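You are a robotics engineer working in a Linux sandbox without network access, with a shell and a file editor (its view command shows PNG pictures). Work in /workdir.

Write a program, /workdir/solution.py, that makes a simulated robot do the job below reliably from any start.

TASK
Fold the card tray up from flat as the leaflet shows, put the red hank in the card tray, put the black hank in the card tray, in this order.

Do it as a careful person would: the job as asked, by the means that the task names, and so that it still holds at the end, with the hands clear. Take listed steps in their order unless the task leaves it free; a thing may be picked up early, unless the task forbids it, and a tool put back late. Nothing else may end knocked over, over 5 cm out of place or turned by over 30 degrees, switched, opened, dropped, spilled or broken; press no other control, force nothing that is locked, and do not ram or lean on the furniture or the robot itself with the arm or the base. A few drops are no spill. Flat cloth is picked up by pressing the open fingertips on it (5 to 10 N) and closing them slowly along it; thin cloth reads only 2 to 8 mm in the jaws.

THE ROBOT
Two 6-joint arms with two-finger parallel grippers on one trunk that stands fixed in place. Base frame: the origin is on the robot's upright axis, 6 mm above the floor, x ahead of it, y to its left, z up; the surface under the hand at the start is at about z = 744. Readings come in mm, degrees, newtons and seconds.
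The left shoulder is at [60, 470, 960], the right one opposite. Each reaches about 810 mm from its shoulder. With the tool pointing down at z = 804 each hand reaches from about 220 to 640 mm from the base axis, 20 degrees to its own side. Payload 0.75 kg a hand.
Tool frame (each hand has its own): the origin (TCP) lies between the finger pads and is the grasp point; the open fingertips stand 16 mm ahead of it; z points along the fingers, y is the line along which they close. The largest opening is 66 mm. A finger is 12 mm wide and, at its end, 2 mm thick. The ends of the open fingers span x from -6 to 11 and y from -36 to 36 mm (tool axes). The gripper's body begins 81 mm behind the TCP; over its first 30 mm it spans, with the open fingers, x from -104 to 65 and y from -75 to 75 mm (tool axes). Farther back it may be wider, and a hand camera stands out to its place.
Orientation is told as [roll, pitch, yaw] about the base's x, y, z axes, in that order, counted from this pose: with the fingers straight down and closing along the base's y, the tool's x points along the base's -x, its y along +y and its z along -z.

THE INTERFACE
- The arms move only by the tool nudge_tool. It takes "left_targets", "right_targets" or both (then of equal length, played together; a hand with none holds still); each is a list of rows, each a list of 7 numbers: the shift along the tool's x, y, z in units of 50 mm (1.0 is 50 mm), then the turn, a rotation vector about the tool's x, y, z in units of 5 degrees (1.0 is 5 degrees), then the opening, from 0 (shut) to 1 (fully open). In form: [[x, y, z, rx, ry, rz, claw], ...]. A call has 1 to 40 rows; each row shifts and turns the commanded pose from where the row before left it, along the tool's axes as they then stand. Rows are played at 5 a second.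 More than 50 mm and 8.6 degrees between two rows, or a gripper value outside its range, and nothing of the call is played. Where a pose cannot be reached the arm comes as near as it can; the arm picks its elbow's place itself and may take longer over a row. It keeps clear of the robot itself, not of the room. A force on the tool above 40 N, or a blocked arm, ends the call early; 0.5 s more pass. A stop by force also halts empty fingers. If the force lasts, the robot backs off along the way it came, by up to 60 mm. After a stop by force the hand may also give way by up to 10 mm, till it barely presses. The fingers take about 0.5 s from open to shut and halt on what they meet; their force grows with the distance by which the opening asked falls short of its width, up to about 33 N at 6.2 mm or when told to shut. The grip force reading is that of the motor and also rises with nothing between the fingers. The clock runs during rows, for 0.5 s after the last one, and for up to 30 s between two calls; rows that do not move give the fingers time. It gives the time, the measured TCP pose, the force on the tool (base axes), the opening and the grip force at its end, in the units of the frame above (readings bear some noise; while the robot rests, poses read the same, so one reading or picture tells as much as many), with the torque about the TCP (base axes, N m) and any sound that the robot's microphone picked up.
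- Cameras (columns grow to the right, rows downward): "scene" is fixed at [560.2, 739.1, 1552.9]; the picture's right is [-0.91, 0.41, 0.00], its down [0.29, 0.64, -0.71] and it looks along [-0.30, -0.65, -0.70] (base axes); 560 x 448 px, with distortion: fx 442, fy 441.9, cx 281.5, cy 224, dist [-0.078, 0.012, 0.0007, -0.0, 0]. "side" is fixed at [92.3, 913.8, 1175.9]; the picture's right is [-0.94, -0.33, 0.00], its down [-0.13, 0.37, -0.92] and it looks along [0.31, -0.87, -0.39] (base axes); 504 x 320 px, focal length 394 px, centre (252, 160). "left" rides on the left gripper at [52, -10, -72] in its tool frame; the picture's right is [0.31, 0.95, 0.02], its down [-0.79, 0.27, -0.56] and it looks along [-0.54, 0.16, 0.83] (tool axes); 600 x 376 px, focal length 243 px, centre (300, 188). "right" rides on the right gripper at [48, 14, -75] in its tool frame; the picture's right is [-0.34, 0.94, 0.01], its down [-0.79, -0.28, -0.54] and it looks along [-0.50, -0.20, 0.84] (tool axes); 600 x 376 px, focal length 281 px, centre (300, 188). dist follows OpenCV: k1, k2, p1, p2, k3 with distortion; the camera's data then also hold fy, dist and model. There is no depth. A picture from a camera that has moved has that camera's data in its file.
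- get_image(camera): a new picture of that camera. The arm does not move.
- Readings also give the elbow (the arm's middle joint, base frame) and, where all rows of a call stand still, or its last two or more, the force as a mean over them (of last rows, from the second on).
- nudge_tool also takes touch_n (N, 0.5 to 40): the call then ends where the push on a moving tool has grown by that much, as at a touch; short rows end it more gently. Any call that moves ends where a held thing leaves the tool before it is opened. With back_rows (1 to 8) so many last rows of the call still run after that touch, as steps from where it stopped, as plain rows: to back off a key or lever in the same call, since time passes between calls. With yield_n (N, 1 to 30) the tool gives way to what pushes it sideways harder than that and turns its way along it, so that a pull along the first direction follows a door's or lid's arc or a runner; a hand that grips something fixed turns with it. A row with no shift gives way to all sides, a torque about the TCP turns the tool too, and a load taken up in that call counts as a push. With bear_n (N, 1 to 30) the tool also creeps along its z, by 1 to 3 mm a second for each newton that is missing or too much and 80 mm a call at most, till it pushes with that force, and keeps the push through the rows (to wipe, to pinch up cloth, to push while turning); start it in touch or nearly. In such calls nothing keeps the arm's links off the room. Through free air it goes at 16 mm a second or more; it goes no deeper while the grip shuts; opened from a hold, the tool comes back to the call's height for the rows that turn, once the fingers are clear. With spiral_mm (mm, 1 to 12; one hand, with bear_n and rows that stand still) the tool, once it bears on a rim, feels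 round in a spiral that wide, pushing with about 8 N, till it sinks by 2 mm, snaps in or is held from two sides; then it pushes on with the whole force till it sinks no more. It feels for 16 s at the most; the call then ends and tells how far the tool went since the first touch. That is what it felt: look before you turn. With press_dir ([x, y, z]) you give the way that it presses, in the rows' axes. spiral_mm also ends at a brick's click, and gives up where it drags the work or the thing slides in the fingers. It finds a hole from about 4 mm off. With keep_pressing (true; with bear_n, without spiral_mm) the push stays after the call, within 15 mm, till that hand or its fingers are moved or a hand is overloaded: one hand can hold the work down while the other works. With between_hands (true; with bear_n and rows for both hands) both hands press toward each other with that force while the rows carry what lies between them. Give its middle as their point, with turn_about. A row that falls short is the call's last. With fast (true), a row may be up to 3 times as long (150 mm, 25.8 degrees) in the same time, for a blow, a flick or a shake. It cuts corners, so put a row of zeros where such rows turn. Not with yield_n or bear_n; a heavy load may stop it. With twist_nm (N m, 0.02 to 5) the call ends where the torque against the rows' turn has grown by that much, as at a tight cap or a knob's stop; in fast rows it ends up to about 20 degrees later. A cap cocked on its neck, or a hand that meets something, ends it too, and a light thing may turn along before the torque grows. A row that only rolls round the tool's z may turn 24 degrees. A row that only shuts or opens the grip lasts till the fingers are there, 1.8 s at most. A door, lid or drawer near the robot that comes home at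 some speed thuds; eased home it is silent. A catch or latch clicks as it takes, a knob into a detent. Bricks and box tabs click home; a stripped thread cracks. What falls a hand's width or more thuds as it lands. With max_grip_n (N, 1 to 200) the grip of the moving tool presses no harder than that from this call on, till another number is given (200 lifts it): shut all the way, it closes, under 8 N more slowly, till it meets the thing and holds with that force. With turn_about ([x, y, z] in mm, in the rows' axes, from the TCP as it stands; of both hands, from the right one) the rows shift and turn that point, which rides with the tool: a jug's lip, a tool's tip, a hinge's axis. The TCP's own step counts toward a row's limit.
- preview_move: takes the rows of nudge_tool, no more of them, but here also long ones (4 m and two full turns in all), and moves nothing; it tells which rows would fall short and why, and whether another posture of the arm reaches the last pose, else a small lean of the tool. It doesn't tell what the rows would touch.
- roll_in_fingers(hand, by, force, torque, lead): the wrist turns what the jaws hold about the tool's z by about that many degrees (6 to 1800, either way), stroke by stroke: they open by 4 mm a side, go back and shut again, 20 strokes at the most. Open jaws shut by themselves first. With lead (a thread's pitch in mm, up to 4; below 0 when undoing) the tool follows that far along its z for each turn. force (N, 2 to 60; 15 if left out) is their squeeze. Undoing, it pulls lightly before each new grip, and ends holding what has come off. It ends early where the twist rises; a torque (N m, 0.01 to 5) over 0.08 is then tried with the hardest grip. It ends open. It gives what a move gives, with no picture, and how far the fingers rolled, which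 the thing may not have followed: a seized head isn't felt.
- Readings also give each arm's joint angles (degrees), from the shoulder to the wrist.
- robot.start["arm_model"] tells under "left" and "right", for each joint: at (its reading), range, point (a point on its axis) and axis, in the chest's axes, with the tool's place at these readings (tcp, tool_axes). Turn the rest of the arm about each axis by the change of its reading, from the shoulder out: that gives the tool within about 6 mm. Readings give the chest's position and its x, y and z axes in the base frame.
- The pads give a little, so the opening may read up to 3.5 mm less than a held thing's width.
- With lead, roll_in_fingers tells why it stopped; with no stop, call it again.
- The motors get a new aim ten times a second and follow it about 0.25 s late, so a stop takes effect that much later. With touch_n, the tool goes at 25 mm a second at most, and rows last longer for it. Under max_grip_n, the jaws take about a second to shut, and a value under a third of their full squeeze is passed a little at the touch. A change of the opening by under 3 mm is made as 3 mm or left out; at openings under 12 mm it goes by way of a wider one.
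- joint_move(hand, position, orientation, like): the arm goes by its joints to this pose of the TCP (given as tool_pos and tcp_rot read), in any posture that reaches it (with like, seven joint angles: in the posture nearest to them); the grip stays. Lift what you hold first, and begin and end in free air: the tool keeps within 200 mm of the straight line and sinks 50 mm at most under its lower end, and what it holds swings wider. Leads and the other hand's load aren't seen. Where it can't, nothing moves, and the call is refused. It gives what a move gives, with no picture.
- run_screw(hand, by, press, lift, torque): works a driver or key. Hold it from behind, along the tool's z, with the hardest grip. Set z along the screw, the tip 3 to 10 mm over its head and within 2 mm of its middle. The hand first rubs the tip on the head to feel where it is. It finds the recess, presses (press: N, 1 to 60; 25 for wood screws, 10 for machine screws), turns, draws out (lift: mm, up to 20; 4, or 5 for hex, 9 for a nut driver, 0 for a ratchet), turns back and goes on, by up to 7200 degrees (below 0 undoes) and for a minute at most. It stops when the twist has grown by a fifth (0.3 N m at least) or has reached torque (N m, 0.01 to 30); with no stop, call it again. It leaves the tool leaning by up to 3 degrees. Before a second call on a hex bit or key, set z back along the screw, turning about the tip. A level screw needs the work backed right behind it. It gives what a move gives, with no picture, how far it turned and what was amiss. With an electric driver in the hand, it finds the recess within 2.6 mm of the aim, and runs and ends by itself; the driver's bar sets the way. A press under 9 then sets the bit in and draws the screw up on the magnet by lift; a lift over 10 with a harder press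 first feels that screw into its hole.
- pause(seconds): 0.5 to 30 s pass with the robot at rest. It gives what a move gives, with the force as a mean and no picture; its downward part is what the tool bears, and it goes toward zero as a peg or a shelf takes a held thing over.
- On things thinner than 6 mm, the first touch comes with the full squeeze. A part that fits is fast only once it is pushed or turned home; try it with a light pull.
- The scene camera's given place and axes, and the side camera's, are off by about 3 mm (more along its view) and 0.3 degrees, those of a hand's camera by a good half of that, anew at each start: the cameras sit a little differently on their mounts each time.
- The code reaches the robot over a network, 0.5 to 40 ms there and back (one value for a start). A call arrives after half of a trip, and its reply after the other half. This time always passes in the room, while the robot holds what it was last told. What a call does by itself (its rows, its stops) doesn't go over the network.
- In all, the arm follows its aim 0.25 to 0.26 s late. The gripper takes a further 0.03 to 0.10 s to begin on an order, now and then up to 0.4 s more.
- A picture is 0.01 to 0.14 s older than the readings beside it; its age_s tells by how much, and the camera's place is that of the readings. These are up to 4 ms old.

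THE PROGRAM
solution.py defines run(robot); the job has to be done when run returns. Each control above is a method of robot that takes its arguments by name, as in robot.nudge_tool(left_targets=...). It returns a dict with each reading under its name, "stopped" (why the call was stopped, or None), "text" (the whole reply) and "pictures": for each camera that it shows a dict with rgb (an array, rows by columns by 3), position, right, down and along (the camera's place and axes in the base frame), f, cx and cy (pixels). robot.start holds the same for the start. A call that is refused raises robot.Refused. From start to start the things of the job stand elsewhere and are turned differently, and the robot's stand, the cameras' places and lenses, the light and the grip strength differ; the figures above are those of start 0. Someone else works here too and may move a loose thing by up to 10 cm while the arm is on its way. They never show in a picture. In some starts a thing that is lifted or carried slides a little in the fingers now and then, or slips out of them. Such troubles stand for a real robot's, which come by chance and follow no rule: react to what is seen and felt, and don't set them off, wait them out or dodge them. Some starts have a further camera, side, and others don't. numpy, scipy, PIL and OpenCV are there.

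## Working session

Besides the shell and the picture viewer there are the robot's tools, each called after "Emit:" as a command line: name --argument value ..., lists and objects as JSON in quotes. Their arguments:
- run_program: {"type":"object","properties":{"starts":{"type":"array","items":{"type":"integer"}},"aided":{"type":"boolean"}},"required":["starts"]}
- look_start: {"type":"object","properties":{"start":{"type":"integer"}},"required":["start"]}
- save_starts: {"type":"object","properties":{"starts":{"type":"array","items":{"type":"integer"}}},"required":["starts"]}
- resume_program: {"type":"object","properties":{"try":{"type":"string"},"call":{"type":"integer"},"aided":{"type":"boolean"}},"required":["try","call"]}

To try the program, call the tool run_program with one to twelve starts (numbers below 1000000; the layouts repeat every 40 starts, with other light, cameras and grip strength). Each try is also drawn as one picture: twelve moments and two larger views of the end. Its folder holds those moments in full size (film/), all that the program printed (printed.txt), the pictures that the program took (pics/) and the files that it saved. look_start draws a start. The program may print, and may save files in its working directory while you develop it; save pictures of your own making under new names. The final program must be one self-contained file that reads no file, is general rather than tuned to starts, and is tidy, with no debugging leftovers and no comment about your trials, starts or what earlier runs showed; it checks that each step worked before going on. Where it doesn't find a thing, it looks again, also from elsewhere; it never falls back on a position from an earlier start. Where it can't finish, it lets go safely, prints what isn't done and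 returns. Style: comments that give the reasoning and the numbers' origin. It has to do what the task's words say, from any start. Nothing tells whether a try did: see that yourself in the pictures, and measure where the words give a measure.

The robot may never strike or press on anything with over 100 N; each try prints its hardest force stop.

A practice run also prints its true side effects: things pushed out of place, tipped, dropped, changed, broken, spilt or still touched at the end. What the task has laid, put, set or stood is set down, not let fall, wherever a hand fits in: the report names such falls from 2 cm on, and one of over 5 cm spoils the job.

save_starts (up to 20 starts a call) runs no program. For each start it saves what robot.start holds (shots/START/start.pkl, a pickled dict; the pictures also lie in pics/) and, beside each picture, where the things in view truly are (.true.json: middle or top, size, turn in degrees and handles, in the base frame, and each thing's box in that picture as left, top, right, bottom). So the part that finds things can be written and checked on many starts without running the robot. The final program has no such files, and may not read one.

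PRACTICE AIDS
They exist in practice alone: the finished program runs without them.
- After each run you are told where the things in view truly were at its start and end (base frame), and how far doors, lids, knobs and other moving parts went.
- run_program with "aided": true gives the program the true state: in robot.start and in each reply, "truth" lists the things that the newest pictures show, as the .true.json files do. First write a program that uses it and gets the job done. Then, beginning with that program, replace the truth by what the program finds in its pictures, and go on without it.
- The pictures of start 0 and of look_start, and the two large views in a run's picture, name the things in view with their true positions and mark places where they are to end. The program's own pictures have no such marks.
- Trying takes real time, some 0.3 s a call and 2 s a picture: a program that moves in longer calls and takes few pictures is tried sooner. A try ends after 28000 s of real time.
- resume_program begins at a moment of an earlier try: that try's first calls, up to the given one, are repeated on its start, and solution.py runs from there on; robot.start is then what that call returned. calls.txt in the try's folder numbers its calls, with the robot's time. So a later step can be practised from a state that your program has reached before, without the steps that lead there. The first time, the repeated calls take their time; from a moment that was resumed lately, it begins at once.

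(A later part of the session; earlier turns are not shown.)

Emit:
run_program --starts '[281,284,286,289,290,292,293,295,298,303,305,307]'

```text
start 281: the program ran to its end; ended at 863 s after 571 calls; force stops 0; side effects: none; picture: runs/080_start281/film.png
truly, at the start (base frame, mm): card tray middle [444.0, -141.0, 756.0], turned -65.0 degrees; red hank middle [561.0, 336.0, 766.0], turned 7.0 degrees; card tray inside top [447.0, -140.0, 757.0], turned -65.0 degrees; black hank middle [392.0, -393.0, 766.0], turned 134.0 degrees; card tray right front ear middle [414.0, -302.0, 756.0], turned to 0.0 degrees (shut 90.0, open 0.0); card tray front wall middle [357.0, -181.0, 756.0], turned to 0.0 degrees (shut 90.0, open 0.0); card tray right outer wall middle [499.0, -262.0, 756.0], turned to 0.0 degrees (shut 90.0, open 0.0); card tray right wall top middle [511.0, -289.0, 756.0], turned to 0.0 degrees (shut 90.0, open 0.0); card tray right inner wall middle [523.0, -315.0, 756.0], turned to 0.0 degrees (shut 90.0, open 0.0); card tray right back ear middle [585.0, -223.0, 756.0], turned to 0.0 degrees (shut 90.0, open 0.0); card tray back wall middle [531.0, -102.0, 756.0], turned to 0.0 degrees (shut 90.0, open 0.0); card tray left front ear middle [303.0, -59.0, 756.0], turned to 0.0 degrees (shut 90.0, open 0.0); card tray left outer wall middle [389.0, -21.0, 756.0], turned to 0.0 degrees (shut 90.0, open 0.0)
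truly, at the end (base frame, mm): card tray middle [406.0, -55.0, 756.0], turned -79.0 degrees; red hank middle [440.0, -46.0, 769.0], turned -79.0 degrees; card tray inside top [409.0, -55.0, 757.0], turned -79.0 degrees; black hank middle [374.0, -67.0, 769.0], turned -75.0 degrees; card tray right wall top middle [426.0, -156.0, 809.0], turned to 83.7 degrees (shut 90.0, open 0.0); card tray right inner wall middle [425.0, -152.0, 783.0], turned to 95.5 degrees (shut 90.0, open 0.0); card tray front wall middle [338.0, -69.0, 782.0], turned to 89.3 degrees (shut 90.0, open 0.0); card tray left wall top middle [385.0, 45.0, 809.0], turned to 83.0 degrees (shut 90.0, open 0.0)
truly, parts that move: card tray right front ear turns from 90 (shut) to 0 (open) degrees: 0 at the start, -0.8 to 142.1 on the way, 89.6 at the end; card tray front wall turns from 90 (shut) to 0 (open) degrees: 0 at the start, 0 to 141.8 on the way, 89.3 at the end; card tray right outer wall turns from 90 (shut) to 0 (open) degrees: 0 at the start, 0 to 90.6 on the way, 89.5 at the end; card tray right wall top turns from 90 (shut) to 0 (open) degrees: 0 at the start, 0 to 98.6 on the way, 83.7 at the end; card tray right inner wall turns from 90 (shut) to 0 (open) degrees: 0 at the start, 0 to 110 on the way, 95.5 at the end; card tray right back ear turns from 90 (shut) to 0 (open) degrees: 0 at the start, -27.9 to 140 on the way, 89.6 at the end; card tray back wall turns from 90 (shut) to 0 (open) degrees: 0 at the start, 0 to 146.7 on the way, 89.3 at the end; card tray left front ear turns from 90 (shut) to 0 (open) degrees: 0 at the start, -11.3 to 139.7 on the way, 89.6 at the end

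start 284: the program ran to its end; ended at 875 s after 578 calls; force stops 0; side effects: none; picture: runs/080_start284/film.png
truly, at the start (base frame, mm): card tray middle [372.0, -37.0, 742.0], turned -105.0 degrees; red hank middle [441.0, 274.0, 753.0], turned 44.0 degrees; card tray inside top [376.0, -38.0, 743.0], turned -105.0 degrees; black hank middle [445.0, -446.0, 753.0], turned 144.0 degrees; card tray right wall top middle [329.0, -202.0, 742.0], turned to 0.0 degrees (shut 90.0, open 0.0); card tray right inner wall middle [320.0, -235.0, 742.0], turned to 0.0 degrees (shut 90.0, open 0.0); card tray right outer wall middle [337.0, -169.0, 742.0], turned to 0.0 degrees (shut 90.0, open 0.0); card tray right back ear middle [442.0, -196.0, 742.0], turned to 0.0 degrees (shut 90.0, open 0.0); card tray left front ear middle [302.0, 122.0, 742.0], turned to 0.0 degrees (shut 90.0, open 0.0); card tray right front ear middle [233.0, -141.0, 742.0], turned to 0.0 degrees (shut 90.0, open 0.0); card tray front wall middle [266.0, -9.0, 742.0], turned to 0.0 degrees (shut 90.0, open 0.0); card tray left outer wall middle [407.0, 94.0, 742.0], turned to 0.0 degrees (shut 90.0, open 0.0); card tray left wall top middle [415.0, 128.0, 742.0], turned to 0.0 degrees (shut 90.0, open 0.0); card tray left inner wall middle [424.0, 161.0, 742.0], turned to 0.0 degrees (shut 90.0, open 0.0); card tray back wall middle [478.0, -65.0, 742.0], turned to 0.0 degrees (shut 90.0, open 0.0); card tray left back ear middle [511.0, 67.0, 742.0], turned to 0.0 degrees (shut 90.0, open 0.0)
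truly, at the end (base frame, mm): card tray middle [397.0, -31.0, 742.0], turned -98.0 degrees; red hank middle [432.0, -35.0, 756.0], turned -95.0 degrees; card tray inside top [401.0, -31.0, 743.0], turned -98.0 degrees; black hank middle [362.0, -30.0, 756.0], turned -95.0 degrees; card tray left wall top middle [410.0, 70.0, 805.0], turned to 83.1 degrees (shut 90.0, open 0.0); card tray right wall top middle [383.0, -131.0, 805.0], turned to 83.5 degrees (shut 90.0, open 0.0); card tray front wall middle [319.0, -20.0, 773.0], turned to 89.3 degrees (shut 90.0, open 0.0); card tray left outer wall middle [411.0, 73.0, 773.0], turned to 89.6 degrees (shut 90.0, open 0.0); card tray left inner wall middle [410.0, 66.0, 774.0], turned to 96.2 degrees (shut 90.0, open 0.0); card tray right outer wall middle [383.0, -134.0, 773.0], turned to 89.6 degrees (shut 90.0, open 0.0); card tray right inner wall middle [384.0, -127.0, 774.0], turned to 95.8 degrees (shut 90.0, open 0.0)
truly, parts that move: card tray right wall top turns from 90 (shut) to 0 (open) degrees: 0 at the start, 0 to 98.9 on the way, 83.5 at the end; card tray right inner wall turns from 90 (shut) to 0 (open) degrees: 0 at the start, 0 to 109.5 on the way, 95.8 at the end; card tray right outer wall turns from 90 (shut) to 0 (open) degrees: 0 at the start, 0 to 90.4 on the way, 89.6 at the end; card tray right back ear turns from 90 (shut) to 0 (open) degrees: 0 at the start, -23.9 to 138.9 on the way, 89.6 at the end; card tray left front ear turns from 90 (shut) to 0 (open) degrees: 0 at the start, -27.9 to 141.5 on the way, 89.6 at the end; card tray right front ear turns from 90 (shut) to 0 (open) degrees: 0 at the start, -27.9 to 140.9 on the way, 89.6 at the end; card tray front wall turns from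 90 (shut) to 0 (open) degrees: 0 at the start, 0 to 146.6 on the way, 89.3 at the end; card tray left outer wall turns from 90 (shut) to 0 (open) degrees: 0 at the start, 0 to 90.4 on the way, 89.6 at the end

start 286: the program ran to its end; ended at 867 s after 567 calls; force stops 0; side effects: none; picture: runs/080_start286/film.png
truly, at the start (base frame, mm): card tray middle [424.0, -84.0, 742.0], turned -88.0 degrees; red hank middle [310.0, 282.0, 753.0], turned 108.0 degrees; card tray inside top [428.0, -83.0, 743.0], turned -88.0 degrees; black hank middle [445.0, -429.0, 753.0], turned -93.0 degrees; card tray right front ear middle [333.0, -230.0, 742.0], turned to 0.0 degrees (shut 90.0, open 0.0); card tray left front ear middle [322.0, 55.0, 742.0], turned to 0.0 degrees (shut 90.0, open 0.0); card tray right outer wall middle [430.0, -227.0, 742.0], turned to 0.0 degrees (shut 90.0, open 0.0); card tray right wall top middle [431.0, -259.0, 742.0], turned to 0.0 degrees (shut 90.0, open 0.0); card tray right inner wall middle [432.0, -290.0, 742.0], turned to 0.0 degrees (shut 90.0, open 0.0); card tray front wall middle [326.0, -87.0, 742.0], turned to 0.0 degrees (shut 90.0, open 0.0); card tray left outer wall middle [418.0, 60.0, 742.0], turned to 0.0 degrees (shut 90.0, open 0.0); card tray left wall top middle [417.0, 92.0, 742.0], turned to 0.0 degrees (shut 90.0, open 0.0); card tray left inner wall middle [415.0, 123.0, 742.0], turned to 0.0 degrees (shut 90.0, open 0.0); card tray right back ear middle [526.0, -222.0, 742.0], turned to 0.0 degrees (shut 90.0, open 0.0); card tray back wall middle [522.0, -80.0, 742.0], turned to 0.0 degrees (shut 90.0, open 0.0); card tray left back ear middle [514.0, 63.0, 742.0], turned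 to 0.0 degrees (shut 90.0, open 0.0)
truly, at the end (base frame, mm): card tray middle [389.0, -27.0, 742.0], turned -89.0 degrees; red hank middle [430.0, -26.0, 756.0], turned -83.0 degrees; card tray inside top [393.0, -27.0, 743.0], turned -89.0 degrees; black hank middle [357.0, -35.0, 756.0], turned 95.0 degrees; card tray left wall top middle [387.0, 85.0, 799.0], turned to 83.4 degrees (shut 90.0, open 0.0); card tray left outer wall middle [386.0, 88.0, 770.0], turned to 89.5 degrees (shut 90.0, open 0.0); card tray right wall top middle [391.0, -139.0, 799.0], turned to 83.3 degrees (shut 90.0, open 0.0); card tray right outer wall middle [391.0, -142.0, 770.0], turned to 89.5 degrees (shut 90.0, open 0.0); card tray front wall middle [319.0, -28.0, 770.0], turned to 89.4 degrees (shut 90.0, open 0.0); card tray right inner wall middle [391.0, -135.0, 771.0], turned to 95.9 degrees (shut 90.0, open 0.0); card tray right back ear middle [430.0, -138.0, 769.0], turned to 89.6 degrees (shut 90.0, open 0.0)
truly, parts that move: card tray right front ear turns from 90 (shut) to 0 (open) degrees: 0 at the start, -7.4 to 141.2 on the way, 89.6 at the end; card tray left front ear turns from 90 (shut) to 0 (open) degrees: 0 at the start, -19.2 to 141.1 on the way, 89.6 at the end; card tray right outer wall turns from 90 (shut) to 0 (open) degrees: 0 at the start, 0 to 90.5 on the way, 89.5 at the end; card tray right wall top turns from 90 (shut) to 0 (open) degrees: 0 at the start, 0 to 98.7 on the way, 83.3 at the end; card tray right inner wall turns from 90 (shut) to 0 (open) degrees: 0 at the start, 0 to 110.2 on the way, 95.9 at the end; card tray front wall turns from 90 (shut) to 0 (open) degrees: 0 at the start, 0 to 143.1 on the way, 89.4 at the end;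 card tray left outer wall turns from 90 (shut) to 0 (open) degrees: 0 at the start, 0 to 90.5 on the way, 89.5 at the end; card tray left wall top turns from 90 (shut) to 0 (open) degrees: 0 at the start, 0 to 99.6 on the way, 83.4 at the end

start 289: the program ran to its end; ended at 905 s after 585 calls; force stops 0; side effects: none; picture: runs/080_start289/film.png
truly, at the start (base frame, mm): card tray middle [413.0, -55.0, 758.0], turned -87.0 degrees; red hank middle [595.0, 248.0, 770.0], turned -11.0 degrees; card tray inside top [417.0, -55.0, 760.0], turned -87.0 degrees; black hank middle [355.0, -402.0, 770.0], turned -67.0 degrees; card tray right inner wall middle [423.0, -261.0, 758.0], turned to 0.0 degrees (shut 90.0, open 0.0); card tray right wall top middle [422.0, -231.0, 758.0], turned to 0.0 degrees (shut 90.0, open 0.0); card tray right outer wall middle [420.0, -201.0, 758.0], turned to 0.0 degrees (shut 90.0, open 0.0); card tray right front ear middle [317.0, -210.0, 758.0], turned to 0.0 degrees (shut 90.0, open 0.0); card tray right back ear middle [524.0, -199.0, 758.0], turned to 0.0 degrees (shut 90.0, open 0.0); card tray front wall middle [308.0, -60.0, 758.0], turned to 0.0 degrees (shut 90.0, open 0.0); card tray back wall middle [518.0, -50.0, 758.0], turned to 0.0 degrees (shut 90.0, open 0.0); leaflet middle [737.0, -118.0, 890.0], turned -85.0 degrees; card tray left outer wall middle [405.0, 91.0, 758.0], turned to 0.0 degrees (shut 90.0, open 0.0); card tray left front ear middle [302.0, 89.0, 758.0], turned to 0.0 degrees (shut 90.0, open 0.0); card tray left back ear middle [509.0, 100.0, 758.0], turned to 0.0 degrees (shut 90.0, open 0.0)
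truly, at the end (base frame, mm): card tray middle [390.0, -6.0, 758.0], turned -94.0 degrees; red hank middle [427.0, -6.0, 773.0], turned -91.0 degrees; card tray inside top [395.0, -6.0, 760.0], turned -94.0 degrees; black hank middle [354.0, -5.0, 773.0], turned 87.0 degrees; card tray right wall top middle [382.0, -121.0, 813.0], turned to 83.9 degrees (shut 90.0, open 0.0); card tray left wall top middle [399.0, 109.0, 813.0], turned to 83.9 degrees (shut 90.0, open 0.0); card tray right outer wall middle [381.0, -124.0, 786.0], turned to 89.5 degrees (shut 90.0, open 0.0); card tray left outer wall middle [399.0, 112.0, 786.0], turned to 89.5 degrees (shut 90.0, open 0.0); card tray right inner wall middle [382.0, -117.0, 787.0], turned to 95.3 degrees (shut 90.0, open 0.0); card tray left inner wall middle [398.0, 105.0, 787.0], turned to 95.3 degrees (shut 90.0, open 0.0)
truly, parts that move: card tray right inner wall turns from 90 (shut) to 0 (open) degrees: 0 at the start, 0 to 104.4 on the way, 95.3 at the end; card tray right wall top turns from 90 (shut) to 0 (open) degrees: 0 at the start, 0 to 98.3 on the way, 83.9 at the end; card tray right outer wall turns from 90 (shut) to 0 (open) degrees: 0 at the start, 0 to 90.6 on the way, 89.5 at the end; card tray right front ear turns from 90 (shut) to 0 (open) degrees: 0 at the start, -17.8 to 139.9 on the way, 89.6 at the end; card tray right back ear turns from 90 (shut) to 0 (open) degrees: 0 at the start, -27.9 to 140 on the way, 89.6 at the end; card tray front wall turns from 90 (shut) to 0 (open) degrees: 0 at the start, 0 to 142.5 on the way, 89.4 at the end; card tray back wall turns from 90 (shut) to 0 (open) degrees: 0 at the start, 0 to 146.7 on the way, 89.4 at the end; card tray left outer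 wall turns from 90 (shut) to 0 (open) degrees: 0 at the start, 0 to 90.5 on the way, 89.5 at the end
While trying to put the black hank in: the black hank is not between the fingers

start 290: the program ran to its end; ended at 822 s after 537 calls; force stops 0; side effects: none; picture: runs/080_start290/film.png
truly, at the start (base frame, mm): card tray middle [447.0, -6.0, 745.0], turned -78.0 degrees; red hank middle [530.0, 353.0, 756.0], turned 87.0 degrees; card tray inside top [452.0, -5.0, 746.0], turned -78.0 degrees; black hank middle [355.0, -337.0, 756.0], turned 92.0 degrees; card tray left inner wall middle [406.0, 187.0, 745.0], turned to 0.0 degrees (shut 90.0, open 0.0); card tray left wall top middle [412.0, 157.0, 745.0], turned to 0.0 degrees (shut 90.0, open 0.0); card tray left outer wall middle [419.0, 127.0, 745.0], turned to 0.0 degrees (shut 90.0, open 0.0); card tray left front ear middle [320.0, 108.0, 745.0], turned to 0.0 degrees (shut 90.0, open 0.0); card tray left back ear middle [517.0, 150.0, 745.0], turned to 0.0 degrees (shut 90.0, open 0.0); card tray right front ear middle [378.0, -162.0, 745.0], turned to 0.0 degrees (shut 90.0, open 0.0); card tray front wall middle [348.0, -27.0, 745.0], turned to 0.0 degrees (shut 90.0, open 0.0); card tray right outer wall middle [476.0, -139.0, 745.0], turned to 0.0 degrees (shut 90.0, open 0.0); card tray right wall top middle [483.0, -169.0, 745.0], turned to 0.0 degrees (shut 90.0, open 0.0); card tray right inner wall middle [489.0, -199.0, 745.0], turned to 0.0 degrees (shut 90.0, open 0.0); card tray back wall middle [547.0, 16.0, 745.0], turned to 0.0 degrees (shut 90.0, open 0.0); card tray right back ear middle [575.0, -120.0, 745.0], turned to 0.0 degrees (shut 90.0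, open 0.0)
truly, at the end (base frame, mm): card tray middle [403.0, 0.0, 745.0], turned -88.0 degrees; red hank middle [437.0, 3.0, 759.0], turned -85.0 degrees; card tray inside top [407.0, 0.0, 746.0], turned -88.0 degrees; black hank middle [365.0, -7.0, 759.0], turned -86.0 degrees; card tray right wall top middle [406.0, -105.0, 801.0], turned to 83.7 degrees (shut 90.0, open 0.0); card tray right outer wall middle [406.0, -109.0, 773.0], turned to 89.5 degrees (shut 90.0, open 0.0); card tray right inner wall middle [406.0, -102.0, 774.0], turned to 95.5 degrees (shut 90.0, open 0.0)
truly, parts that move: card tray left inner wall turns from 90 (shut) to 0 (open) degrees: 0 at the start, 0 to 110.2 on the way, 95.7 at the end; card tray left wall top turns from 90 (shut) to 0 (open) degrees: 0 at the start, 0 to 99.7 on the way, 83.5 at the end; card tray left outer wall turns from 90 (shut) to 0 (open) degrees: 0 at the start, 0 to 90.5 on the way, 89.5 at the end; card tray left front ear turns from 90 (shut) to 0 (open) degrees: 0 at the start, -27.5 to 141.8 on the way, 89.6 at the end; card tray left back ear turns from 90 (shut) to 0 (open) degrees: 0 at the start, -23.3 to 139.2 on the way, 89.6 at the end; card tray right front ear turns from 90 (shut) to 0 (open) degrees: 0 at the start, -27.5 to 140.8 on the way, 89.6 at the end; card tray front wall turns from 90 (shut) to 0 (open) degrees: 0 at the start, 0 to 146 on the way, 89.4 at the end; card tray right outer wall turns from 90 (shut) to 0 (open) degrees: 0 at the start, 0 to 90.7 on the way, 89.5 at the end

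start 292: the program ran to its end; ended at 1024 s after 711 calls; force stops 2, the hardest at 48 N; side effects: none; picture: runs/080_start292/film.png
truly, at the start (base frame, mm): card tray middle [413.0, -61.0, 757.0], turned -113.0 degrees; red hank middle [601.0, 181.0, 769.0], turned -28.0 degrees; card tray inside top [416.0, -62.0, 759.0], turned -113.0 degrees; black hank middle [468.0, -437.0, 769.0], turned -24.0 degrees; card tray right back ear middle [440.0, -227.0, 757.0], turned to 0.0 degrees (shut 90.0, open 0.0); card tray right inner wall middle [333.0, -246.0, 757.0], turned to 0.0 degrees (shut 90.0, open 0.0); card tray right wall top middle [345.0, -219.0, 757.0], turned to 0.0 degrees (shut 90.0, open 0.0); card tray right outer wall middle [357.0, -192.0, 757.0], turned to 0.0 degrees (shut 90.0, open 0.0); card tray right front ear middle [273.0, -156.0, 757.0], turned to 0.0 degrees (shut 90.0, open 0.0); card tray back wall middle [498.0, -97.0, 757.0], turned to 0.0 degrees (shut 90.0, open 0.0); card tray front wall middle [328.0, -24.0, 757.0], turned to 0.0 degrees (shut 90.0, open 0.0); leaflet middle [742.0, -146.0, 889.0], turned -95.0 degrees; card tray left back ear middle [552.0, 34.0, 757.0], turned to 0.0 degrees (shut 90.0, open 0.0); card tray left outer wall middle [469.0, 70.0, 757.0], turned to 0.0 degrees (shut 90.0, open 0.0)
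truly, at the end (base frame, mm): card tray middle [421.0, -9.0, 757.0], turned -97.0 degrees; red hank middle [455.0, 3.0, 772.0], turned -92.0 degrees; card tray inside top [424.0, -9.0, 759.0], turned -97.0 degrees; black hank middle [393.0, -11.0, 772.0], turned 83.0 degrees; card tray left wall top middle [434.0, 103.0, 810.0], turned to 83.8 degrees (shut 90.0, open 0.0); card tray right wall top middle [408.0, -121.0, 810.0], turned to 83.1 degrees (shut 90.0, open 0.0); card tray front wall middle [355.0, -1.0, 784.0], turned to 89.6 degrees (shut 90.0, open 0.0); card tray left outer wall middle [434.0, 107.0, 784.0], turned to 89.5 degrees (shut 90.0, open 0.0); card tray left inner wall middle [433.0, 99.0, 785.0], turned to 95.4 degrees (shut 90.0, open 0.0); card tray right outer wall middle [407.0, -124.0, 784.0], turned to 89.5 degrees (shut 90.0, open 0.0); card tray right inner wall middle [408.0, -117.0, 785.0], turned to 96.1 degrees (shut 90.0, open 0.0)
truly, parts that move: card tray right back ear turns from 90 (shut) to 0 (open) degrees: 0 at the start, -26.1 to 139.4 on the way, 89.6 at the end; card tray right inner wall turns from 90 (shut) to 0 (open) degrees: 0 at the start, 0 to 110.7 on the way, 96.1 at the end; card tray right wall top turns from 90 (shut) to 0 (open) degrees: 0 at the start, 0 to 98.6 on the way, 83.1 at the end; card tray right outer wall turns from 90 (shut) to 0 (open) degrees: 0 at the start, 0 to 90.7 on the way, 89.5 at the end; card tray right front ear turns from 90 (shut) to 0 (open) degrees: 0 at the start, -21.8 to 141.3 on the way, 89.6 at the end; card tray back wall turns from 90 (shut) to 0 (open) degrees: 0 at the start, 0 to 145.6 on the way, 89.4 at the end; card tray front wall turns from 90 (shut)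 to 0 (open) degrees: 0 at the start, 0 to 144 on the way, 89.6 at the end; card tray left back ear turns from 90 (shut) to 0 (open) degrees: 0 at the start, -26.1 to 141.4 on the way, 89.6 at the end
While trying to close the right end: stopped in row 2 (left hand): the force on the tool passed its limit at 40 N (the readings are from after the stop); the commanded pose is now the measured one
While trying to close the right end: stopped in row 11 (right hand): the force on the tool passed its limit at 48 N (the readings are from after the stop); the commanded pose is now the measured one
While trying to put the red hank in: it slipped out of the fingers

start 293: the program ran to its end; ended at 933 s after 616 calls; force stops 1, the hardest at 40 N; side effects: none; picture: runs/080_start293/film.png
truly, at the start (base frame, mm): card tray middle [390.0, 18.0, 745.0], turned -97.0 degrees; red hank middle [352.0, 407.0, 756.0], turned 98.0 degrees; card tray inside top [394.0, 17.0, 746.0], turned -97.0 degrees; black hank middle [459.0, -416.0, 756.0], turned -57.0 degrees; card tray right outer wall middle [373.0, -124.0, 745.0], turned to 0.0 degrees (shut 90.0, open 0.0); card tray right wall top middle [369.0, -158.0, 745.0], turned to 0.0 degrees (shut 90.0, open 0.0); card tray right front ear middle [271.0, -110.0, 745.0], turned to 0.0 degrees (shut 90.0, open 0.0); card tray right inner wall middle [365.0, -191.0, 745.0], turned to 0.0 degrees (shut 90.0, open 0.0); card tray right back ear middle [475.0, -134.0, 745.0], turned to 0.0 degrees (shut 90.0, open 0.0); card tray front wall middle [286.0, 30.0, 745.0], turned to 0.0 degrees (shut 90.0, open 0.0); card tray left front ear middle [305.0, 169.0, 745.0], turned to 0.0 degrees (shut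 90.0, open 0.0); card tray left outer wall middle [406.0, 159.0, 745.0], turned to 0.0 degrees (shut 90.0, open 0.0); card tray back wall middle [493.0, 5.0, 745.0], turned to 0.0 degrees (shut 90.0, open 0.0); card tray left wall top middle [411.0, 193.0, 745.0], turned to 0.0 degrees (shut 90.0, open 0.0); card tray left inner wall middle [415.0, 226.0, 745.0], turned to 0.0 degrees (shut 90.0, open 0.0); card tray left back ear middle [508.0, 145.0, 745.0], turned to 0.0 degrees (shut 90.0, open 0.0)
truly, at the end (base frame, mm): card tray middle [389.0, 22.0, 745.0], turned -96.0 degrees; red hank middle [423.0, 24.0, 759.0], turned -92.0 degrees; card tray inside top [393.0, 22.0, 746.0], turned -96.0 degrees; black hank middle [355.0, 17.0, 759.0], turned 88.0 degrees; card tray left wall top middle [400.0, 129.0, 807.0], turned to 84.0 degrees (shut 90.0, open 0.0); card tray front wall middle [316.0, 30.0, 776.0], turned to 89.3 degrees (shut 90.0, open 0.0); card tray left outer wall middle [400.0, 133.0, 776.0], turned to 89.6 degrees (shut 90.0, open 0.0); card tray left inner wall middle [400.0, 126.0, 777.0], turned to 95.3 degrees (shut 90.0, open 0.0); card tray right wall top middle [378.0, -85.0, 807.0], turned to 83.8 degrees (shut 90.0, open 0.0); card tray right outer wall middle [377.0, -89.0, 776.0], turned to 89.6 degrees (shut 90.0, open 0.0); card tray right inner wall middle [378.0, -82.0, 777.0], turned to 95.5 degrees (shut 90.0, open 0.0)
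truly, parts that move: card tray right outer wall turns from 90 (shut) to 0 (open) degrees: 0 at the start, 0 to 90.4 on the way, 89.6 at the end; card tray right wall top turns from 90 (shut) to 0 (open) degrees: 0 at the start, 0 to 97.6 on the way, 83.8 at the end; card tray right front ear turns from 90 (shut) to 0 (open) degrees: 0 at the start, -27.6 to 141 on the way, 89.6 at the end; card tray right inner wall turns from 90 (shut) to 0 (open) degrees: 0 at the start, 0 to 109.5 on the way, 95.5 at the end; card tray right back ear turns from 90 (shut) to 0 (open) degrees: 0 at the start, -27.9 to 138.4 on the way, 89.6 at the end; card tray front wall turns from 90 (shut) to 0 (open) degrees: 0 at the start, 0 to 146.3 on the way, 89.3 at the end; card tray left front ear turns from 90 (shut) to 0 (open) degrees: 0 at the start, -27.6 to 141.2 on the way, 89.6 at the end; card tray left outer wall turns from 90 (shut) to 0 (open) degrees: 0 at the start, 0 to 90.4 on the way, 89.6 at the end
While trying to close the right end: stopped in row 9 (right hand): the force on the tool passed its limit at 40 N (the readings are from after the stop); the commanded pose is now the measured one
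While trying to put the black hank in: the black hank is not between the fingers

start 295: the program ran to its end; ended at 916 s after 603 calls; force stops 1, the hardest at 40 N; side effects: none; picture: runs/080_start295/film.png
truly, at the start (base frame, mm): card tray middle [398.0, -43.0, 752.0], turned -81.0 degrees; red hank middle [393.0, 325.0, 762.0], turned -71.0 degrees; card tray inside top [403.0, -42.0, 754.0], turned -81.0 degrees; black hank middle [413.0, -367.0, 762.0], turned 161.0 degrees; card tray left wall top middle [370.0, 138.0, 752.0], turned to 0.0 degrees (shut 90.0, open 0.0); card tray left inner wall middle [365.0, 171.0, 752.0], turned to 0.0 degrees (shut 90.0, open 0.0); card tray left outer wall middle [375.0, 105.0, 752.0], turned to 0.0 degrees (shut 90.0, open 0.0); card tray left back ear middle [481.0, 123.0, 752.0], turned to 0.0 degrees (shut 90.0, open 0.0); card tray left front ear middle [269.0, 90.0, 752.0], turned to 0.0 degrees (shut 90.0, open 0.0); card tray right front ear middle [316.0, -208.0, 752.0], turned to 0.0 degrees (shut 90.0, open 0.0); card tray front wall middle [291.0, -59.0, 752.0], turned to 0.0 degrees (shut 90.0, open 0.0); card tray right outer wall middle [422.0, -190.0, 752.0], turned to 0.0 degrees (shut 90.0, open 0.0); card tray back wall middle [506.0, -26.0, 752.0], turned to 0.0 degrees (shut 90.0, open 0.0); card tray right wall top middle [427.0, -223.0, 752.0], turned to 0.0 degrees (shut 90.0, open 0.0); card tray right inner wall middle [432.0, -256.0, 752.0], turned to 0.0 degrees (shut 90.0, open 0.0); card tray right back ear middle [528.0, -175.0, 752.0], turned to 0.0 degrees (shut 90.0, open 0.0)
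truly, at the end (base frame, mm): card tray middle [402.0, -44.0, 752.0], turned -80.0 degrees; red hank middle [435.0, -38.0, 765.0], turned 102.0 degrees; card tray inside top [407.0, -43.0, 754.0], turned -80.0 degrees; black hank middle [369.0, -49.0, 765.0], turned 101.0 degrees; card tray right wall top middle [422.0, -158.0, 813.0], turned to 83.4 degrees (shut 90.0, open 0.0); card tray right outer wall middle [422.0, -162.0, 782.0], turned to 89.6 degrees (shut 90.0, open 0.0); card tray right inner wall middle [421.0, -154.0, 783.0], turned to 95.8 degrees (shut 90.0, open 0.0); card tray left wall top middle [382.0, 71.0, 813.0], turned to 83.4 degrees (shut 90.0, open 0.0); card tray left outer wall middle [382.0, 74.0, 782.0], turned to 89.6 degrees (shut 90.0, open 0.0); card tray front wall middle [324.0, -57.0, 782.0], turned to 89.3 degrees (shut 90.0, open 0.0)
truly, parts that move: card tray left wall top turns from 90 (shut) to 0 (open) degrees: 0 at the start, 0 to 98.6 on the way, 83.4 at the end; card tray left inner wall turns from 90 (shut) to 0 (open) degrees: 0 at the start, 0 to 109.4 on the way, 95.9 at the end; card tray left outer wall turns from 90 (shut) to 0 (open) degrees: 0 at the start, 0 to 90.4 on the way, 89.6 at the end; card tray left back ear turns from 90 (shut) to 0 (open) degrees: 0 at the start, -31.4 to 139.2 on the way, 89.6 at the end; card tray left front ear turns from 90 (shut) to 0 (open) degrees: 0 at the start, -27.9 to 140.9 on the way, 89.6 at the end; card tray right front ear turns from 90 (shut) to 0 (open) degrees: 0 at the start, -27.9 to 142 on the way, 89.6 at the end; card tray front wall turns from 90 (shut) to 0 (open) degrees: 0 at the start, 0 to 146.8 on the way, 89.3 at the end; card tray right outer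 wall turns from 90 (shut) to 0 (open) degrees: 0 at the start, 0 to 90.4 on the way, 89.6 at the end
While trying to close the left end: stopped in row 1 (right hand): the force on the tool passed its limit at 40 N (the readings are from after the stop); the commanded pose is now the measured one

start 298: the program ran to its end; ended at 858 s after 571 calls; force stops 0; side effects: none; picture: runs/080_start298/film.png
truly, at the start (base frame, mm): card tray middle [347.0, -134.0, 752.0], turned -80.0 degrees; red hank middle [374.0, 262.0, 763.0], turned -50.0 degrees; card tray inside top [352.0, -133.0, 754.0], turned -80.0 degrees; black hank middle [438.0, -415.0, 763.0], turned 96.0 degrees; card tray right inner wall middle [380.0, -320.0, 752.0], turned to 0.0 degrees (shut 90.0, open 0.0); card tray right back ear middle [472.0, -248.0, 752.0], turned to 0.0 degrees (shut 90.0, open 0.0); card tray right wall top middle [375.0, -291.0, 752.0], turned to 0.0 degrees (shut 90.0, open 0.0); card tray right outer wall middle [370.0, -261.0, 752.0], turned to 0.0 degrees (shut 90.0, open 0.0); leaflet middle [638.0, -194.0, 884.0], turned -92.0 degrees; card tray left inner wall middle [315.0, 53.0, 752.0], turned to 0.0 degrees (shut 90.0, open 0.0); card tray left wall top middle [320.0, 24.0, 752.0], turned to 0.0 degrees (shut 90.0, open 0.0); card tray left outer wall middle [325.0, -6.0, 752.0], turned to 0.0 degrees (shut 90.0, open 0.0); card tray left back ear middle [426.0, 16.0, 752.0], turned to 0.0 degrees (shut 90.0, open 0.0); card tray left front ear middle [223.0, -19.0, 752.0], turned to 0.0 degrees (shut 90.0, open 0.0); card tray right front ear middle [269.0, -283.0, 752.0], turned to 0.0 degrees (shut 90.0, open 0.0);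 card tray back wall middle [450.0, -116.0, 752.0], turned to 0.0 degrees (shut 90.0, open 0.0)
truly, at the end (base frame, mm): card tray middle [348.0, -76.0, 752.0], turned -86.0 degrees; red hank middle [384.0, -70.0, 766.0], turned -85.0 degrees; card tray inside top [352.0, -76.0, 754.0], turned -86.0 degrees; black hank middle [311.0, -81.0, 766.0], turned -84.0 degrees; card tray right wall top middle [355.0, -175.0, 806.0], turned to 83.9 degrees (shut 90.0, open 0.0); card tray right outer wall middle [356.0, -179.0, 779.0], turned to 89.5 degrees (shut 90.0, open 0.0); card tray left wall top middle [341.0, 23.0, 807.0], turned to 83.0 degrees (shut 90.0, open 0.0); card tray right inner wall middle [355.0, -171.0, 780.0], turned to 95.2 degrees (shut 90.0, open 0.0); card tray left outer wall middle [340.0, 27.0, 779.0], turned to 89.5 degrees (shut 90.0, open 0.0); card tray left inner wall middle [341.0, 19.0, 780.0], turned to 96.1 degrees (shut 90.0, open 0.0); card tray front wall middle [271.0, -82.0, 779.0], turned to 89.4 degrees (shut 90.0, open 0.0); leaflet middle [638.0, -194.0, 884.0], turned -92.0 degrees
truly, parts that move: card tray right inner wall turns from 90 (shut) to 0 (open) degrees: 0 at the start, 0 to 109.8 on the way, 95.2 at the end; card tray right back ear turns from 90 (shut) to 0 (open) degrees: 0 at the start, -18.2 to 139.5 on the way, 89.6 at the end; card tray right wall top turns from 90 (shut) to 0 (open) degrees: 0 at the start, 0 to 98.5 on the way, 83.9 at the end; card tray right outer wall turns from 90 (shut) to 0 (open) degrees: 0 at the start, 0 to 90.6 on the way, 89.5 at the end; card tray left inner wall turns from 90 (shut) to 0 (open) degrees: 0 at the start, 0 to 109.3 on the way, 96.1 at the end; card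 tray left wall top turns from 90 (shut) to 0 (open) degrees: 0 at the start, 0 to 98.5 on the way, 83 at the end; card tray left outer wall turns from 90 (shut) to 0 (open) degrees: 0 at the start, 0 to 90.5 on the way, 89.5 at the end; card tray left back ear turns from 90 (shut) to 0 (open) degrees: 0 at the start, -18.2 to 138.5 on the way, 89.6 at the end

start 303: the program ran to its end; ended at 925 s after 626 calls; force stops 1, the hardest at 40 N; side effects: none; picture: runs/080_start303/film.png
truly, at the start (base frame, mm): card tray middle [385.0, -21.0, 758.0], turned -86.0 degrees; red hank middle [388.0, 296.0, 769.0], turned 32.0 degrees; card tray inside top [389.0, -21.0, 759.0], turned -86.0 degrees; black hank middle [506.0, -379.0, 769.0], turned -169.0 degrees; card tray left outer wall middle [375.0, 122.0, 758.0], turned to 0.0 degrees (shut 90.0, open 0.0); card tray left front ear middle [277.0, 118.0, 758.0], turned to 0.0 degrees (shut 90.0, open 0.0); card tray left wall top middle [373.0, 151.0, 758.0], turned to 0.0 degrees (shut 90.0, open 0.0); card tray left inner wall middle [371.0, 180.0, 758.0], turned to 0.0 degrees (shut 90.0, open 0.0); card tray front wall middle [285.0, -28.0, 758.0], turned to 0.0 degrees (shut 90.0, open 0.0); card tray left back ear middle [473.0, 131.0, 758.0], turned to 0.0 degrees (shut 90.0, open 0.0); card tray right front ear middle [296.0, -174.0, 758.0], turned to 0.0 degrees (shut 90.0, open 0.0); card tray back wall middle [484.0, -15.0, 758.0], turned to 0.0 degrees (shut 90.0, open 0.0); card tray right outer wall middle [394.0, -164.0, 758.0], turned to 0.0 degrees (shut 90.0, open 0.0); card tray right wall top middle [396.0, -194.0, 758.0], turned to 0.0 degrees (shut 90.0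, open 0.0); card tray right inner wall middle [398.0, -223.0, 758.0], turned to 0.0 degrees (shut 90.0, open 0.0); card tray right back ear middle [492.0, -161.0, 758.0], turned to 0.0 degrees (shut 90.0, open 0.0)
truly, at the end (base frame, mm): card tray middle [385.0, -1.0, 758.0], turned -88.0 degrees; red hank middle [418.0, 9.0, 772.0], turned -84.0 degrees; card tray inside top [389.0, -1.0, 759.0], turned -88.0 degrees; black hank middle [351.0, -8.0, 772.0], turned -88.0 degrees; card tray left wall top middle [381.0, 112.0, 811.0], turned to 82.8 degrees (shut 90.0, open 0.0); card tray left outer wall middle [381.0, 116.0, 784.0], turned to 89.5 degrees (shut 90.0, open 0.0); card tray left inner wall middle [381.0, 109.0, 785.0], turned to 96.3 degrees (shut 90.0, open 0.0); card tray front wall middle [311.0, -4.0, 784.0], turned to 89.5 degrees (shut 90.0, open 0.0); card tray left back ear middle [422.0, 114.0, 783.0], turned to 89.6 degrees (shut 90.0, open 0.0); card tray right wall top middle [388.0, -115.0, 811.0], turned to 83.2 degrees (shut 90.0, open 0.0); card tray right inner wall middle [388.0, -111.0, 785.0], turned to 95.9 degrees (shut 90.0, open 0.0)
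truly, parts that move: card tray left outer wall turns from 90 (shut) to 0 (open) degrees: 0 at the start, 0 to 90.5 on the way, 89.5 at the end; card tray left front ear turns from 90 (shut) to 0 (open) degrees: 0 at the start, -23.2 to 141.4 on the way, 89.6 at the end; card tray left wall top turns from 90 (shut) to 0 (open) degrees: 0 at the start, 0 to 99.2 on the way, 82.8 at the end; card tray left inner wall turns from 90 (shut) to 0 (open) degrees: 0 at the start, 0 to 109.3 on the way, 96.3 at the end; card tray front wall turns from 90 (shut) to 0 (open) degrees: 0 at the start, 0 to 144.4 on the way, 89.5 at the end; card tray left back ear turns from 90 (shut) to 0 (open) degrees: 0 at the start, -18.5 to 138.4 on the way, 89.6 at the end; card tray right front ear turns from 90 (shut) to 0 (open) degrees: 0 at the start, -23.2 to 141.9 on the way, 89.6 at the end; card tray back wall turns from 90 (shut) to 0 (open) degrees: 0 at the start, 0 to 142.7 on the way, 89.4 at the end
While trying to close the right end: stopped in row 3 (left hand): the force on the tool passed its limit at 40 N (the readings are from after the stop); the commanded pose is now the measured one

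start 305: the program ran to its end; ended at 860 s after 563 calls; force stops 0; side effects: none; picture: runs/080_start305/film.png
truly, at the start (base frame, mm): card tray middle [431.0, -123.0, 759.0], turned 110.0 degrees; red hank middle [357.0, 357.0, 769.0], turned -146.0 degrees; card tray inside top [427.0, -124.0, 760.0], turned 110.0 degrees; black hank middle [325.0, -425.0, 769.0], turned -31.0 degrees; card tray back wall middle [335.0, -159.0, 759.0], turned to 0.0 degrees (shut 90.0, open 0.0); card tray left back ear middle [382.0, -281.0, 759.0], turned to 0.0 degrees (shut 90.0, open 0.0); card tray right inner wall middle [364.0, 59.0, 759.0], turned to 0.0 degrees (shut 90.0, open 0.0); card tray left outer wall middle [477.0, -245.0, 759.0], turned to 0.0 degrees (shut 90.0, open 0.0); card tray right wall top middle [375.0, 29.0, 759.0], turned to 0.0 degrees (shut 90.0, open 0.0); card tray left wall top middle [488.0, -275.0, 759.0], turned to 0.0 degrees (shut 90.0, open 0.0); card tray right outer wall middle [386.0, -1.0, 759.0], turned to 0.0 degrees (shut 90.0, open 0.0); card tray left inner wall middle [499.0, -305.0, 759.0], turned to 0.0 degrees (shut 90.0, open 0.0); card tray right back ear middle [291.0, -35.0, 759.0], turned to 0.0 degrees (shut 90.0, open 0.0); card tray right front ear middle [480.0, 36.0, 759.0], turned to 0.0 degrees (shut 90.0, open 0.0); card tray front wall middle [527.0, -87.0, 759.0], turned to 0.0 degrees (shut 90.0, open 0.0); card tray left front ear middle [572.0, -211.0, 759.0], turned to 0.0 degrees (shut 90.0, open 0.0)
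truly, at the end (base frame, mm): card tray middle [373.0, -62.0, 759.0], turned 94.0 degrees; red hank middle [411.0, -60.0, 772.0], turned 95.0 degrees; card tray inside top [369.0, -62.0, 760.0], turned 94.0 degrees; black hank middle [338.0, -58.0, 772.0], turned -84.0 degrees; card tray left wall top middle [380.0, -160.0, 816.0], turned to 83.3 degrees (shut 90.0, open 0.0); card tray right wall top middle [367.0, 37.0, 816.0], turned to 83.1 degrees (shut 90.0, open 0.0); card tray left outer wall middle [380.0, -164.0, 788.0], turned to 89.5 degrees (shut 90.0, open 0.0); card tray right outer wall middle [367.0, 40.0, 788.0], turned to 89.5 degrees (shut 90.0, open 0.0); card tray left inner wall middle [380.0, -157.0, 789.0], turned to 95.9 degrees (shut 90.0, open 0.0); card tray back wall middle [300.0, -67.0, 788.0], turned to 89.3 degrees (shut 90.0, open 0.0)
truly, parts that move: card tray back wall turns from 90 (shut) to 0 (open) degrees: 0 at the start, 0 to 145.1 on the way, 89.3 at the end; card tray left back ear turns from 90 (shut) to 0 (open) degrees: 0 at the start, -24.6 to 141.1 on the way, 89.6 at the end; card tray right inner wall turns from 90 (shut) to 0 (open) degrees: 0 at the start, 0 to 110.6 on the way, 96.1 at the end; card tray left outer wall turns from 90 (shut) to 0 (open) degrees: 0 at the start, 0 to 90.5 on the way, 89.5 at the end; card tray right wall top turns from 90 (shut) to 0 (open) degrees: 0 at the start, 0 to 99.3 on the way, 83.1 at the end; card tray left wall top turns from 90 (shut) to 0 (open) degrees: 0 at the start, 0 to 98 on the way, 83.3 at the end; card tray right outer wall turns from 90 (shut) to 0 (open) degrees: 0 at the start, 0 to 90.5 on the way, 89.5 at the end; card tray left inner wall turns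 from 90 (shut) to 0 (open) degrees: 0 at the start, 0 to 110.8 on the way, 95.9 at the end

start 307: the program ran to its end; ended at 855 s after 562 calls; force stops 0; side effects: none; picture: runs/080_start307/film.png
truly, at the start (base frame, mm): card tray middle [420.0, 13.0, 752.0], turned -108.0 degrees; red hank middle [339.0, 376.0, 764.0], turned 57.0 degrees; card tray inside top [424.0, 12.0, 754.0], turned -108.0 degrees; black hank middle [522.0, -293.0, 764.0], turned 12.0 degrees; card tray right wall top middle [371.0, -138.0, 752.0], turned to 0.0 degrees (shut 90.0, open 0.0); card tray right inner wall middle [362.0, -166.0, 752.0], turned to 0.0 degrees (shut 90.0, open 0.0); card tray right outer wall middle [380.0, -109.0, 752.0], turned to 0.0 degrees (shut 90.0, open 0.0); card tray right front ear middle [290.0, -81.0, 752.0], turned to 0.0 degrees (shut 90.0, open 0.0); card tray left front ear middle [371.0, 166.0, 752.0], turned to 0.0 degrees (shut 90.0, open 0.0); card tray left wall top middle [470.0, 164.0, 752.0], turned to 0.0 degrees (shut 90.0, open 0.0); card tray left outer wall middle [460.0, 136.0, 752.0], turned to 0.0 degrees (shut 90.0, open 0.0); card tray left inner wall middle [479.0, 192.0, 752.0], turned to 0.0 degrees (shut 90.0, open 0.0); card tray right back ear middle [470.0, -139.0, 752.0], turned to 0.0 degrees (shut 90.0, open 0.0); card tray front wall middle [329.0, 43.0, 752.0], turned to 0.0 degrees (shut 90.0, open 0.0); card tray left back ear middle [550.0, 107.0, 752.0], turned to 0.0 degrees (shut 90.0, open 0.0); card tray back wall middle [511.0, -16.0, 752.0], turned to 0.0 degrees (shut 90.0, open 0.0)
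truly, at the end (base frame, mm): card tray middle [391.0, 6.0, 752.0], turned -86.0 degrees; red hank middle [424.0, 13.0, 767.0], turned -82.0 degrees; card tray inside top [394.0, 6.0, 754.0], turned -86.0 degrees; black hank middle [358.0, 6.0, 767.0], turned 99.0 degrees; card tray left wall top middle [384.0, 105.0, 806.0], turned to 82.0 degrees (shut 90.0, open 0.0); card tray right wall top middle [397.0, -93.0, 806.0], turned to 83.3 degrees (shut 90.0, open 0.0); card tray left outer wall middle [384.0, 108.0, 779.0], turned to 89.5 degrees (shut 90.0, open 0.0); card tray left inner wall middle [384.0, 101.0, 780.0], turned to 97.2 degrees (shut 90.0, open 0.0); card tray right outer wall middle [397.0, -96.0, 779.0], turned to 89.5 degrees (shut 90.0, open 0.0); card tray right inner wall middle [397.0, -89.0, 780.0], turned to 95.9 degrees (shut 90.0, open 0.0)
truly, parts that move: card tray right wall top turns from 90 (shut) to 0 (open) degrees: 0 at the start, 0 to 100.2 on the way, 83.3 at the end; card tray right inner wall turns from 90 (shut) to 0 (open) degrees: 0 at the start, 0 to 109.9 on the way, 95.9 at the end; card tray right outer wall turns from 90 (shut) to 0 (open) degrees: 0 at the start, 0 to 90.5 on the way, 89.5 at the end; card tray right front ear turns from 90 (shut) to 0 (open) degrees: 0 at the start, -19.9 to 141.7 on the way, 89.6 at the end; card tray left front ear turns from 90 (shut) to 0 (open) degrees: 0 at the start, -19.9 to 140.8 on the way, 89.6 at the end; card tray left wall top turns from 90 (shut) to 0 (open) degrees: 0 at the start, 0 to 99 on the way, 82 at the end; card tray left outer wall turns from 90 (shut) to 0 (open) degrees: 0 at the start, 0 to 90.5 on the way, 89.5 at the end; card tray left inner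 wall turns from 90 (shut) to 0 (open) degrees: 0 at the start, 0 to 109.8 on the way, 97.2 at the end
```

```bash
cd /workdir && cmp solution.py final080.py && echo SAME && wc solution.py && python -m py_compile solution.py && echo COMPILES && ls -d runs/080_start* && grep -n -E "open\(|imwrite|imread|np\.save|np\.load|pickle|truth|\.save\(" solution.py; grep -n -i -E "#.*(start [0-9]|run [0-9]|trial|earlier|debug|TODO)" solution.py; grep -n "print(" solution.py
```

```text
SAME
 1577 11008 80900 solution.py
COMPILES
runs/080_start281
runs/080_start284
runs/080_start286
runs/080_start289
runs/080_start290
runs/080_start292
runs/080_start293
runs/080_start295
runs/080_start298
runs/080_start303
runs/080_start305
runs/080_start307
645:    def open(self, hand, gap):
655:        self.open(hand, gap)
1493:        self.open(hand, 0)
1495:            self.open(hand, FULL_GAP)
1511:                self.open(hand, width + 10)
1531:                    self.open(hand, self.opening(hand) + 14)
1566:                print(f'While trying to {self.to_do()[0][0]}: {why}')
1571:            print('Not done: ' + '; '.join(what for what, _, _ in self.to_do()))
```

```bash
cd /workdir && for d in runs/080_start*; do echo "== $d"; ls $d | tr '\n' ' '; echo; cat $d/printed.txt | tail -5; done
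```

```text
== runs/080_start281
calls.txt film film.png pics printed.txt solution.py 
== runs/080_start284
calls.txt film film.png pics printed.txt solution.py 
== runs/080_start286
calls.txt film film.png pics printed.txt solution.py 
== runs/080_start289
calls.txt film film.png pics printed.txt solution.py 
While trying to put the black hank in: the black hank is not between the fingers
== runs/080_start290
calls.txt film film.png pics printed.txt solution.py 
== runs/080_start292
calls.txt film film.png pics printed.txt solution.py 
While trying to close the right end: stopped in row 2 (left hand): the force on the tool passed its limit at 40 N (the readings are from after the stop); the commanded pose is now the measured one
While trying to close the right end: stopped in row 11 (right hand): the force on the tool passed its limit at 48 N (the readings are from after the stop); the commanded pose is now the measured one
While trying to put the red hank in: it slipped out of the fingers
== runs/080_start293
calls.txt film film.png pics printed.txt solution.py 
While trying to close the right end: stopped in row 9 (right hand): the force on the tool passed its limit at 40 N (the readings are from after the stop); the commanded pose is now the measured one
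While trying to put the black hank in: the black hank is not between the fingers
== runs/080_start295
calls.txt film film.png pics printed.txt solution.py 
While trying to close the left end: stopped in row 1 (right hand): the force on the tool passed its limit at 40 N (the readings are from after the stop); the commanded pose is now the measured one
== runs/080_start298
calls.txt film film.png pics printed.txt solution.py 
== runs/080_start303
calls.txt film film.png pics printed.txt solution.py 
While trying to close the right end: stopped in row 3 (left hand): the force on the tool passed its limit at 40 N (the readings are from after the stop); the commanded pose is now the measured one
== runs/080_start305
calls.txt film film.png pics printed.txt solution.py 
== runs/080_start307
calls.txt film film.png pics printed.txt solution.py 
```

View /workdir/runs/080_start292/film.png

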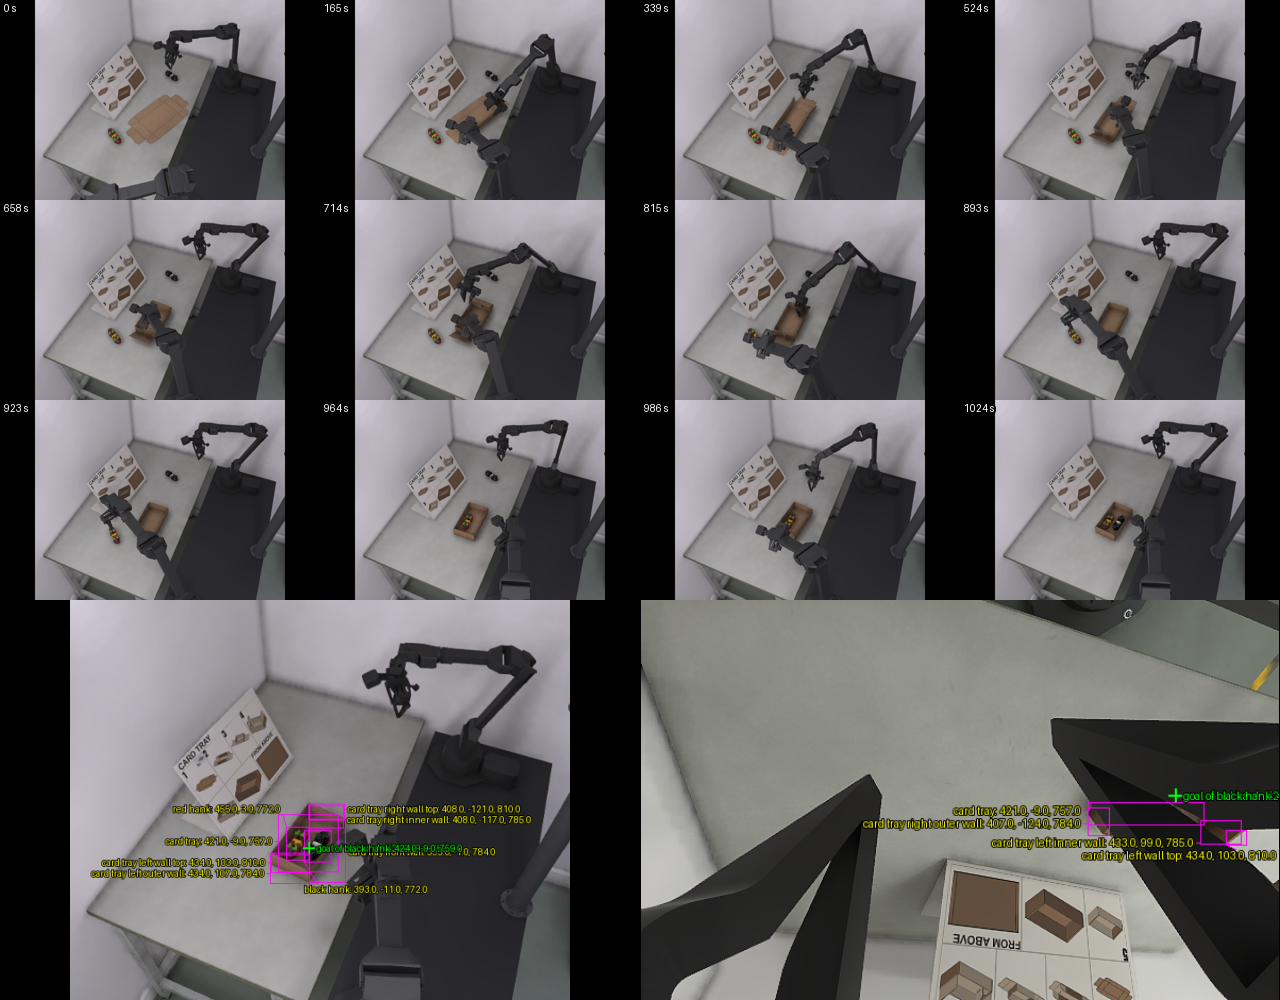

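```bash
cd /workdir && for d in runs/080_start*; do cmp solution.py $d/solution.py && echo "$d same"; done
```

```text
runs/080_start281 same
runs/080_start284 same
runs/080_start286 same
runs/080_start289 same
runs/080_start290 same
runs/080_start292 same
runs/080_start293 same
runs/080_start295 same
runs/080_start298 same
runs/080_start303 same
runs/080_start305 same
runs/080_start307 same
```

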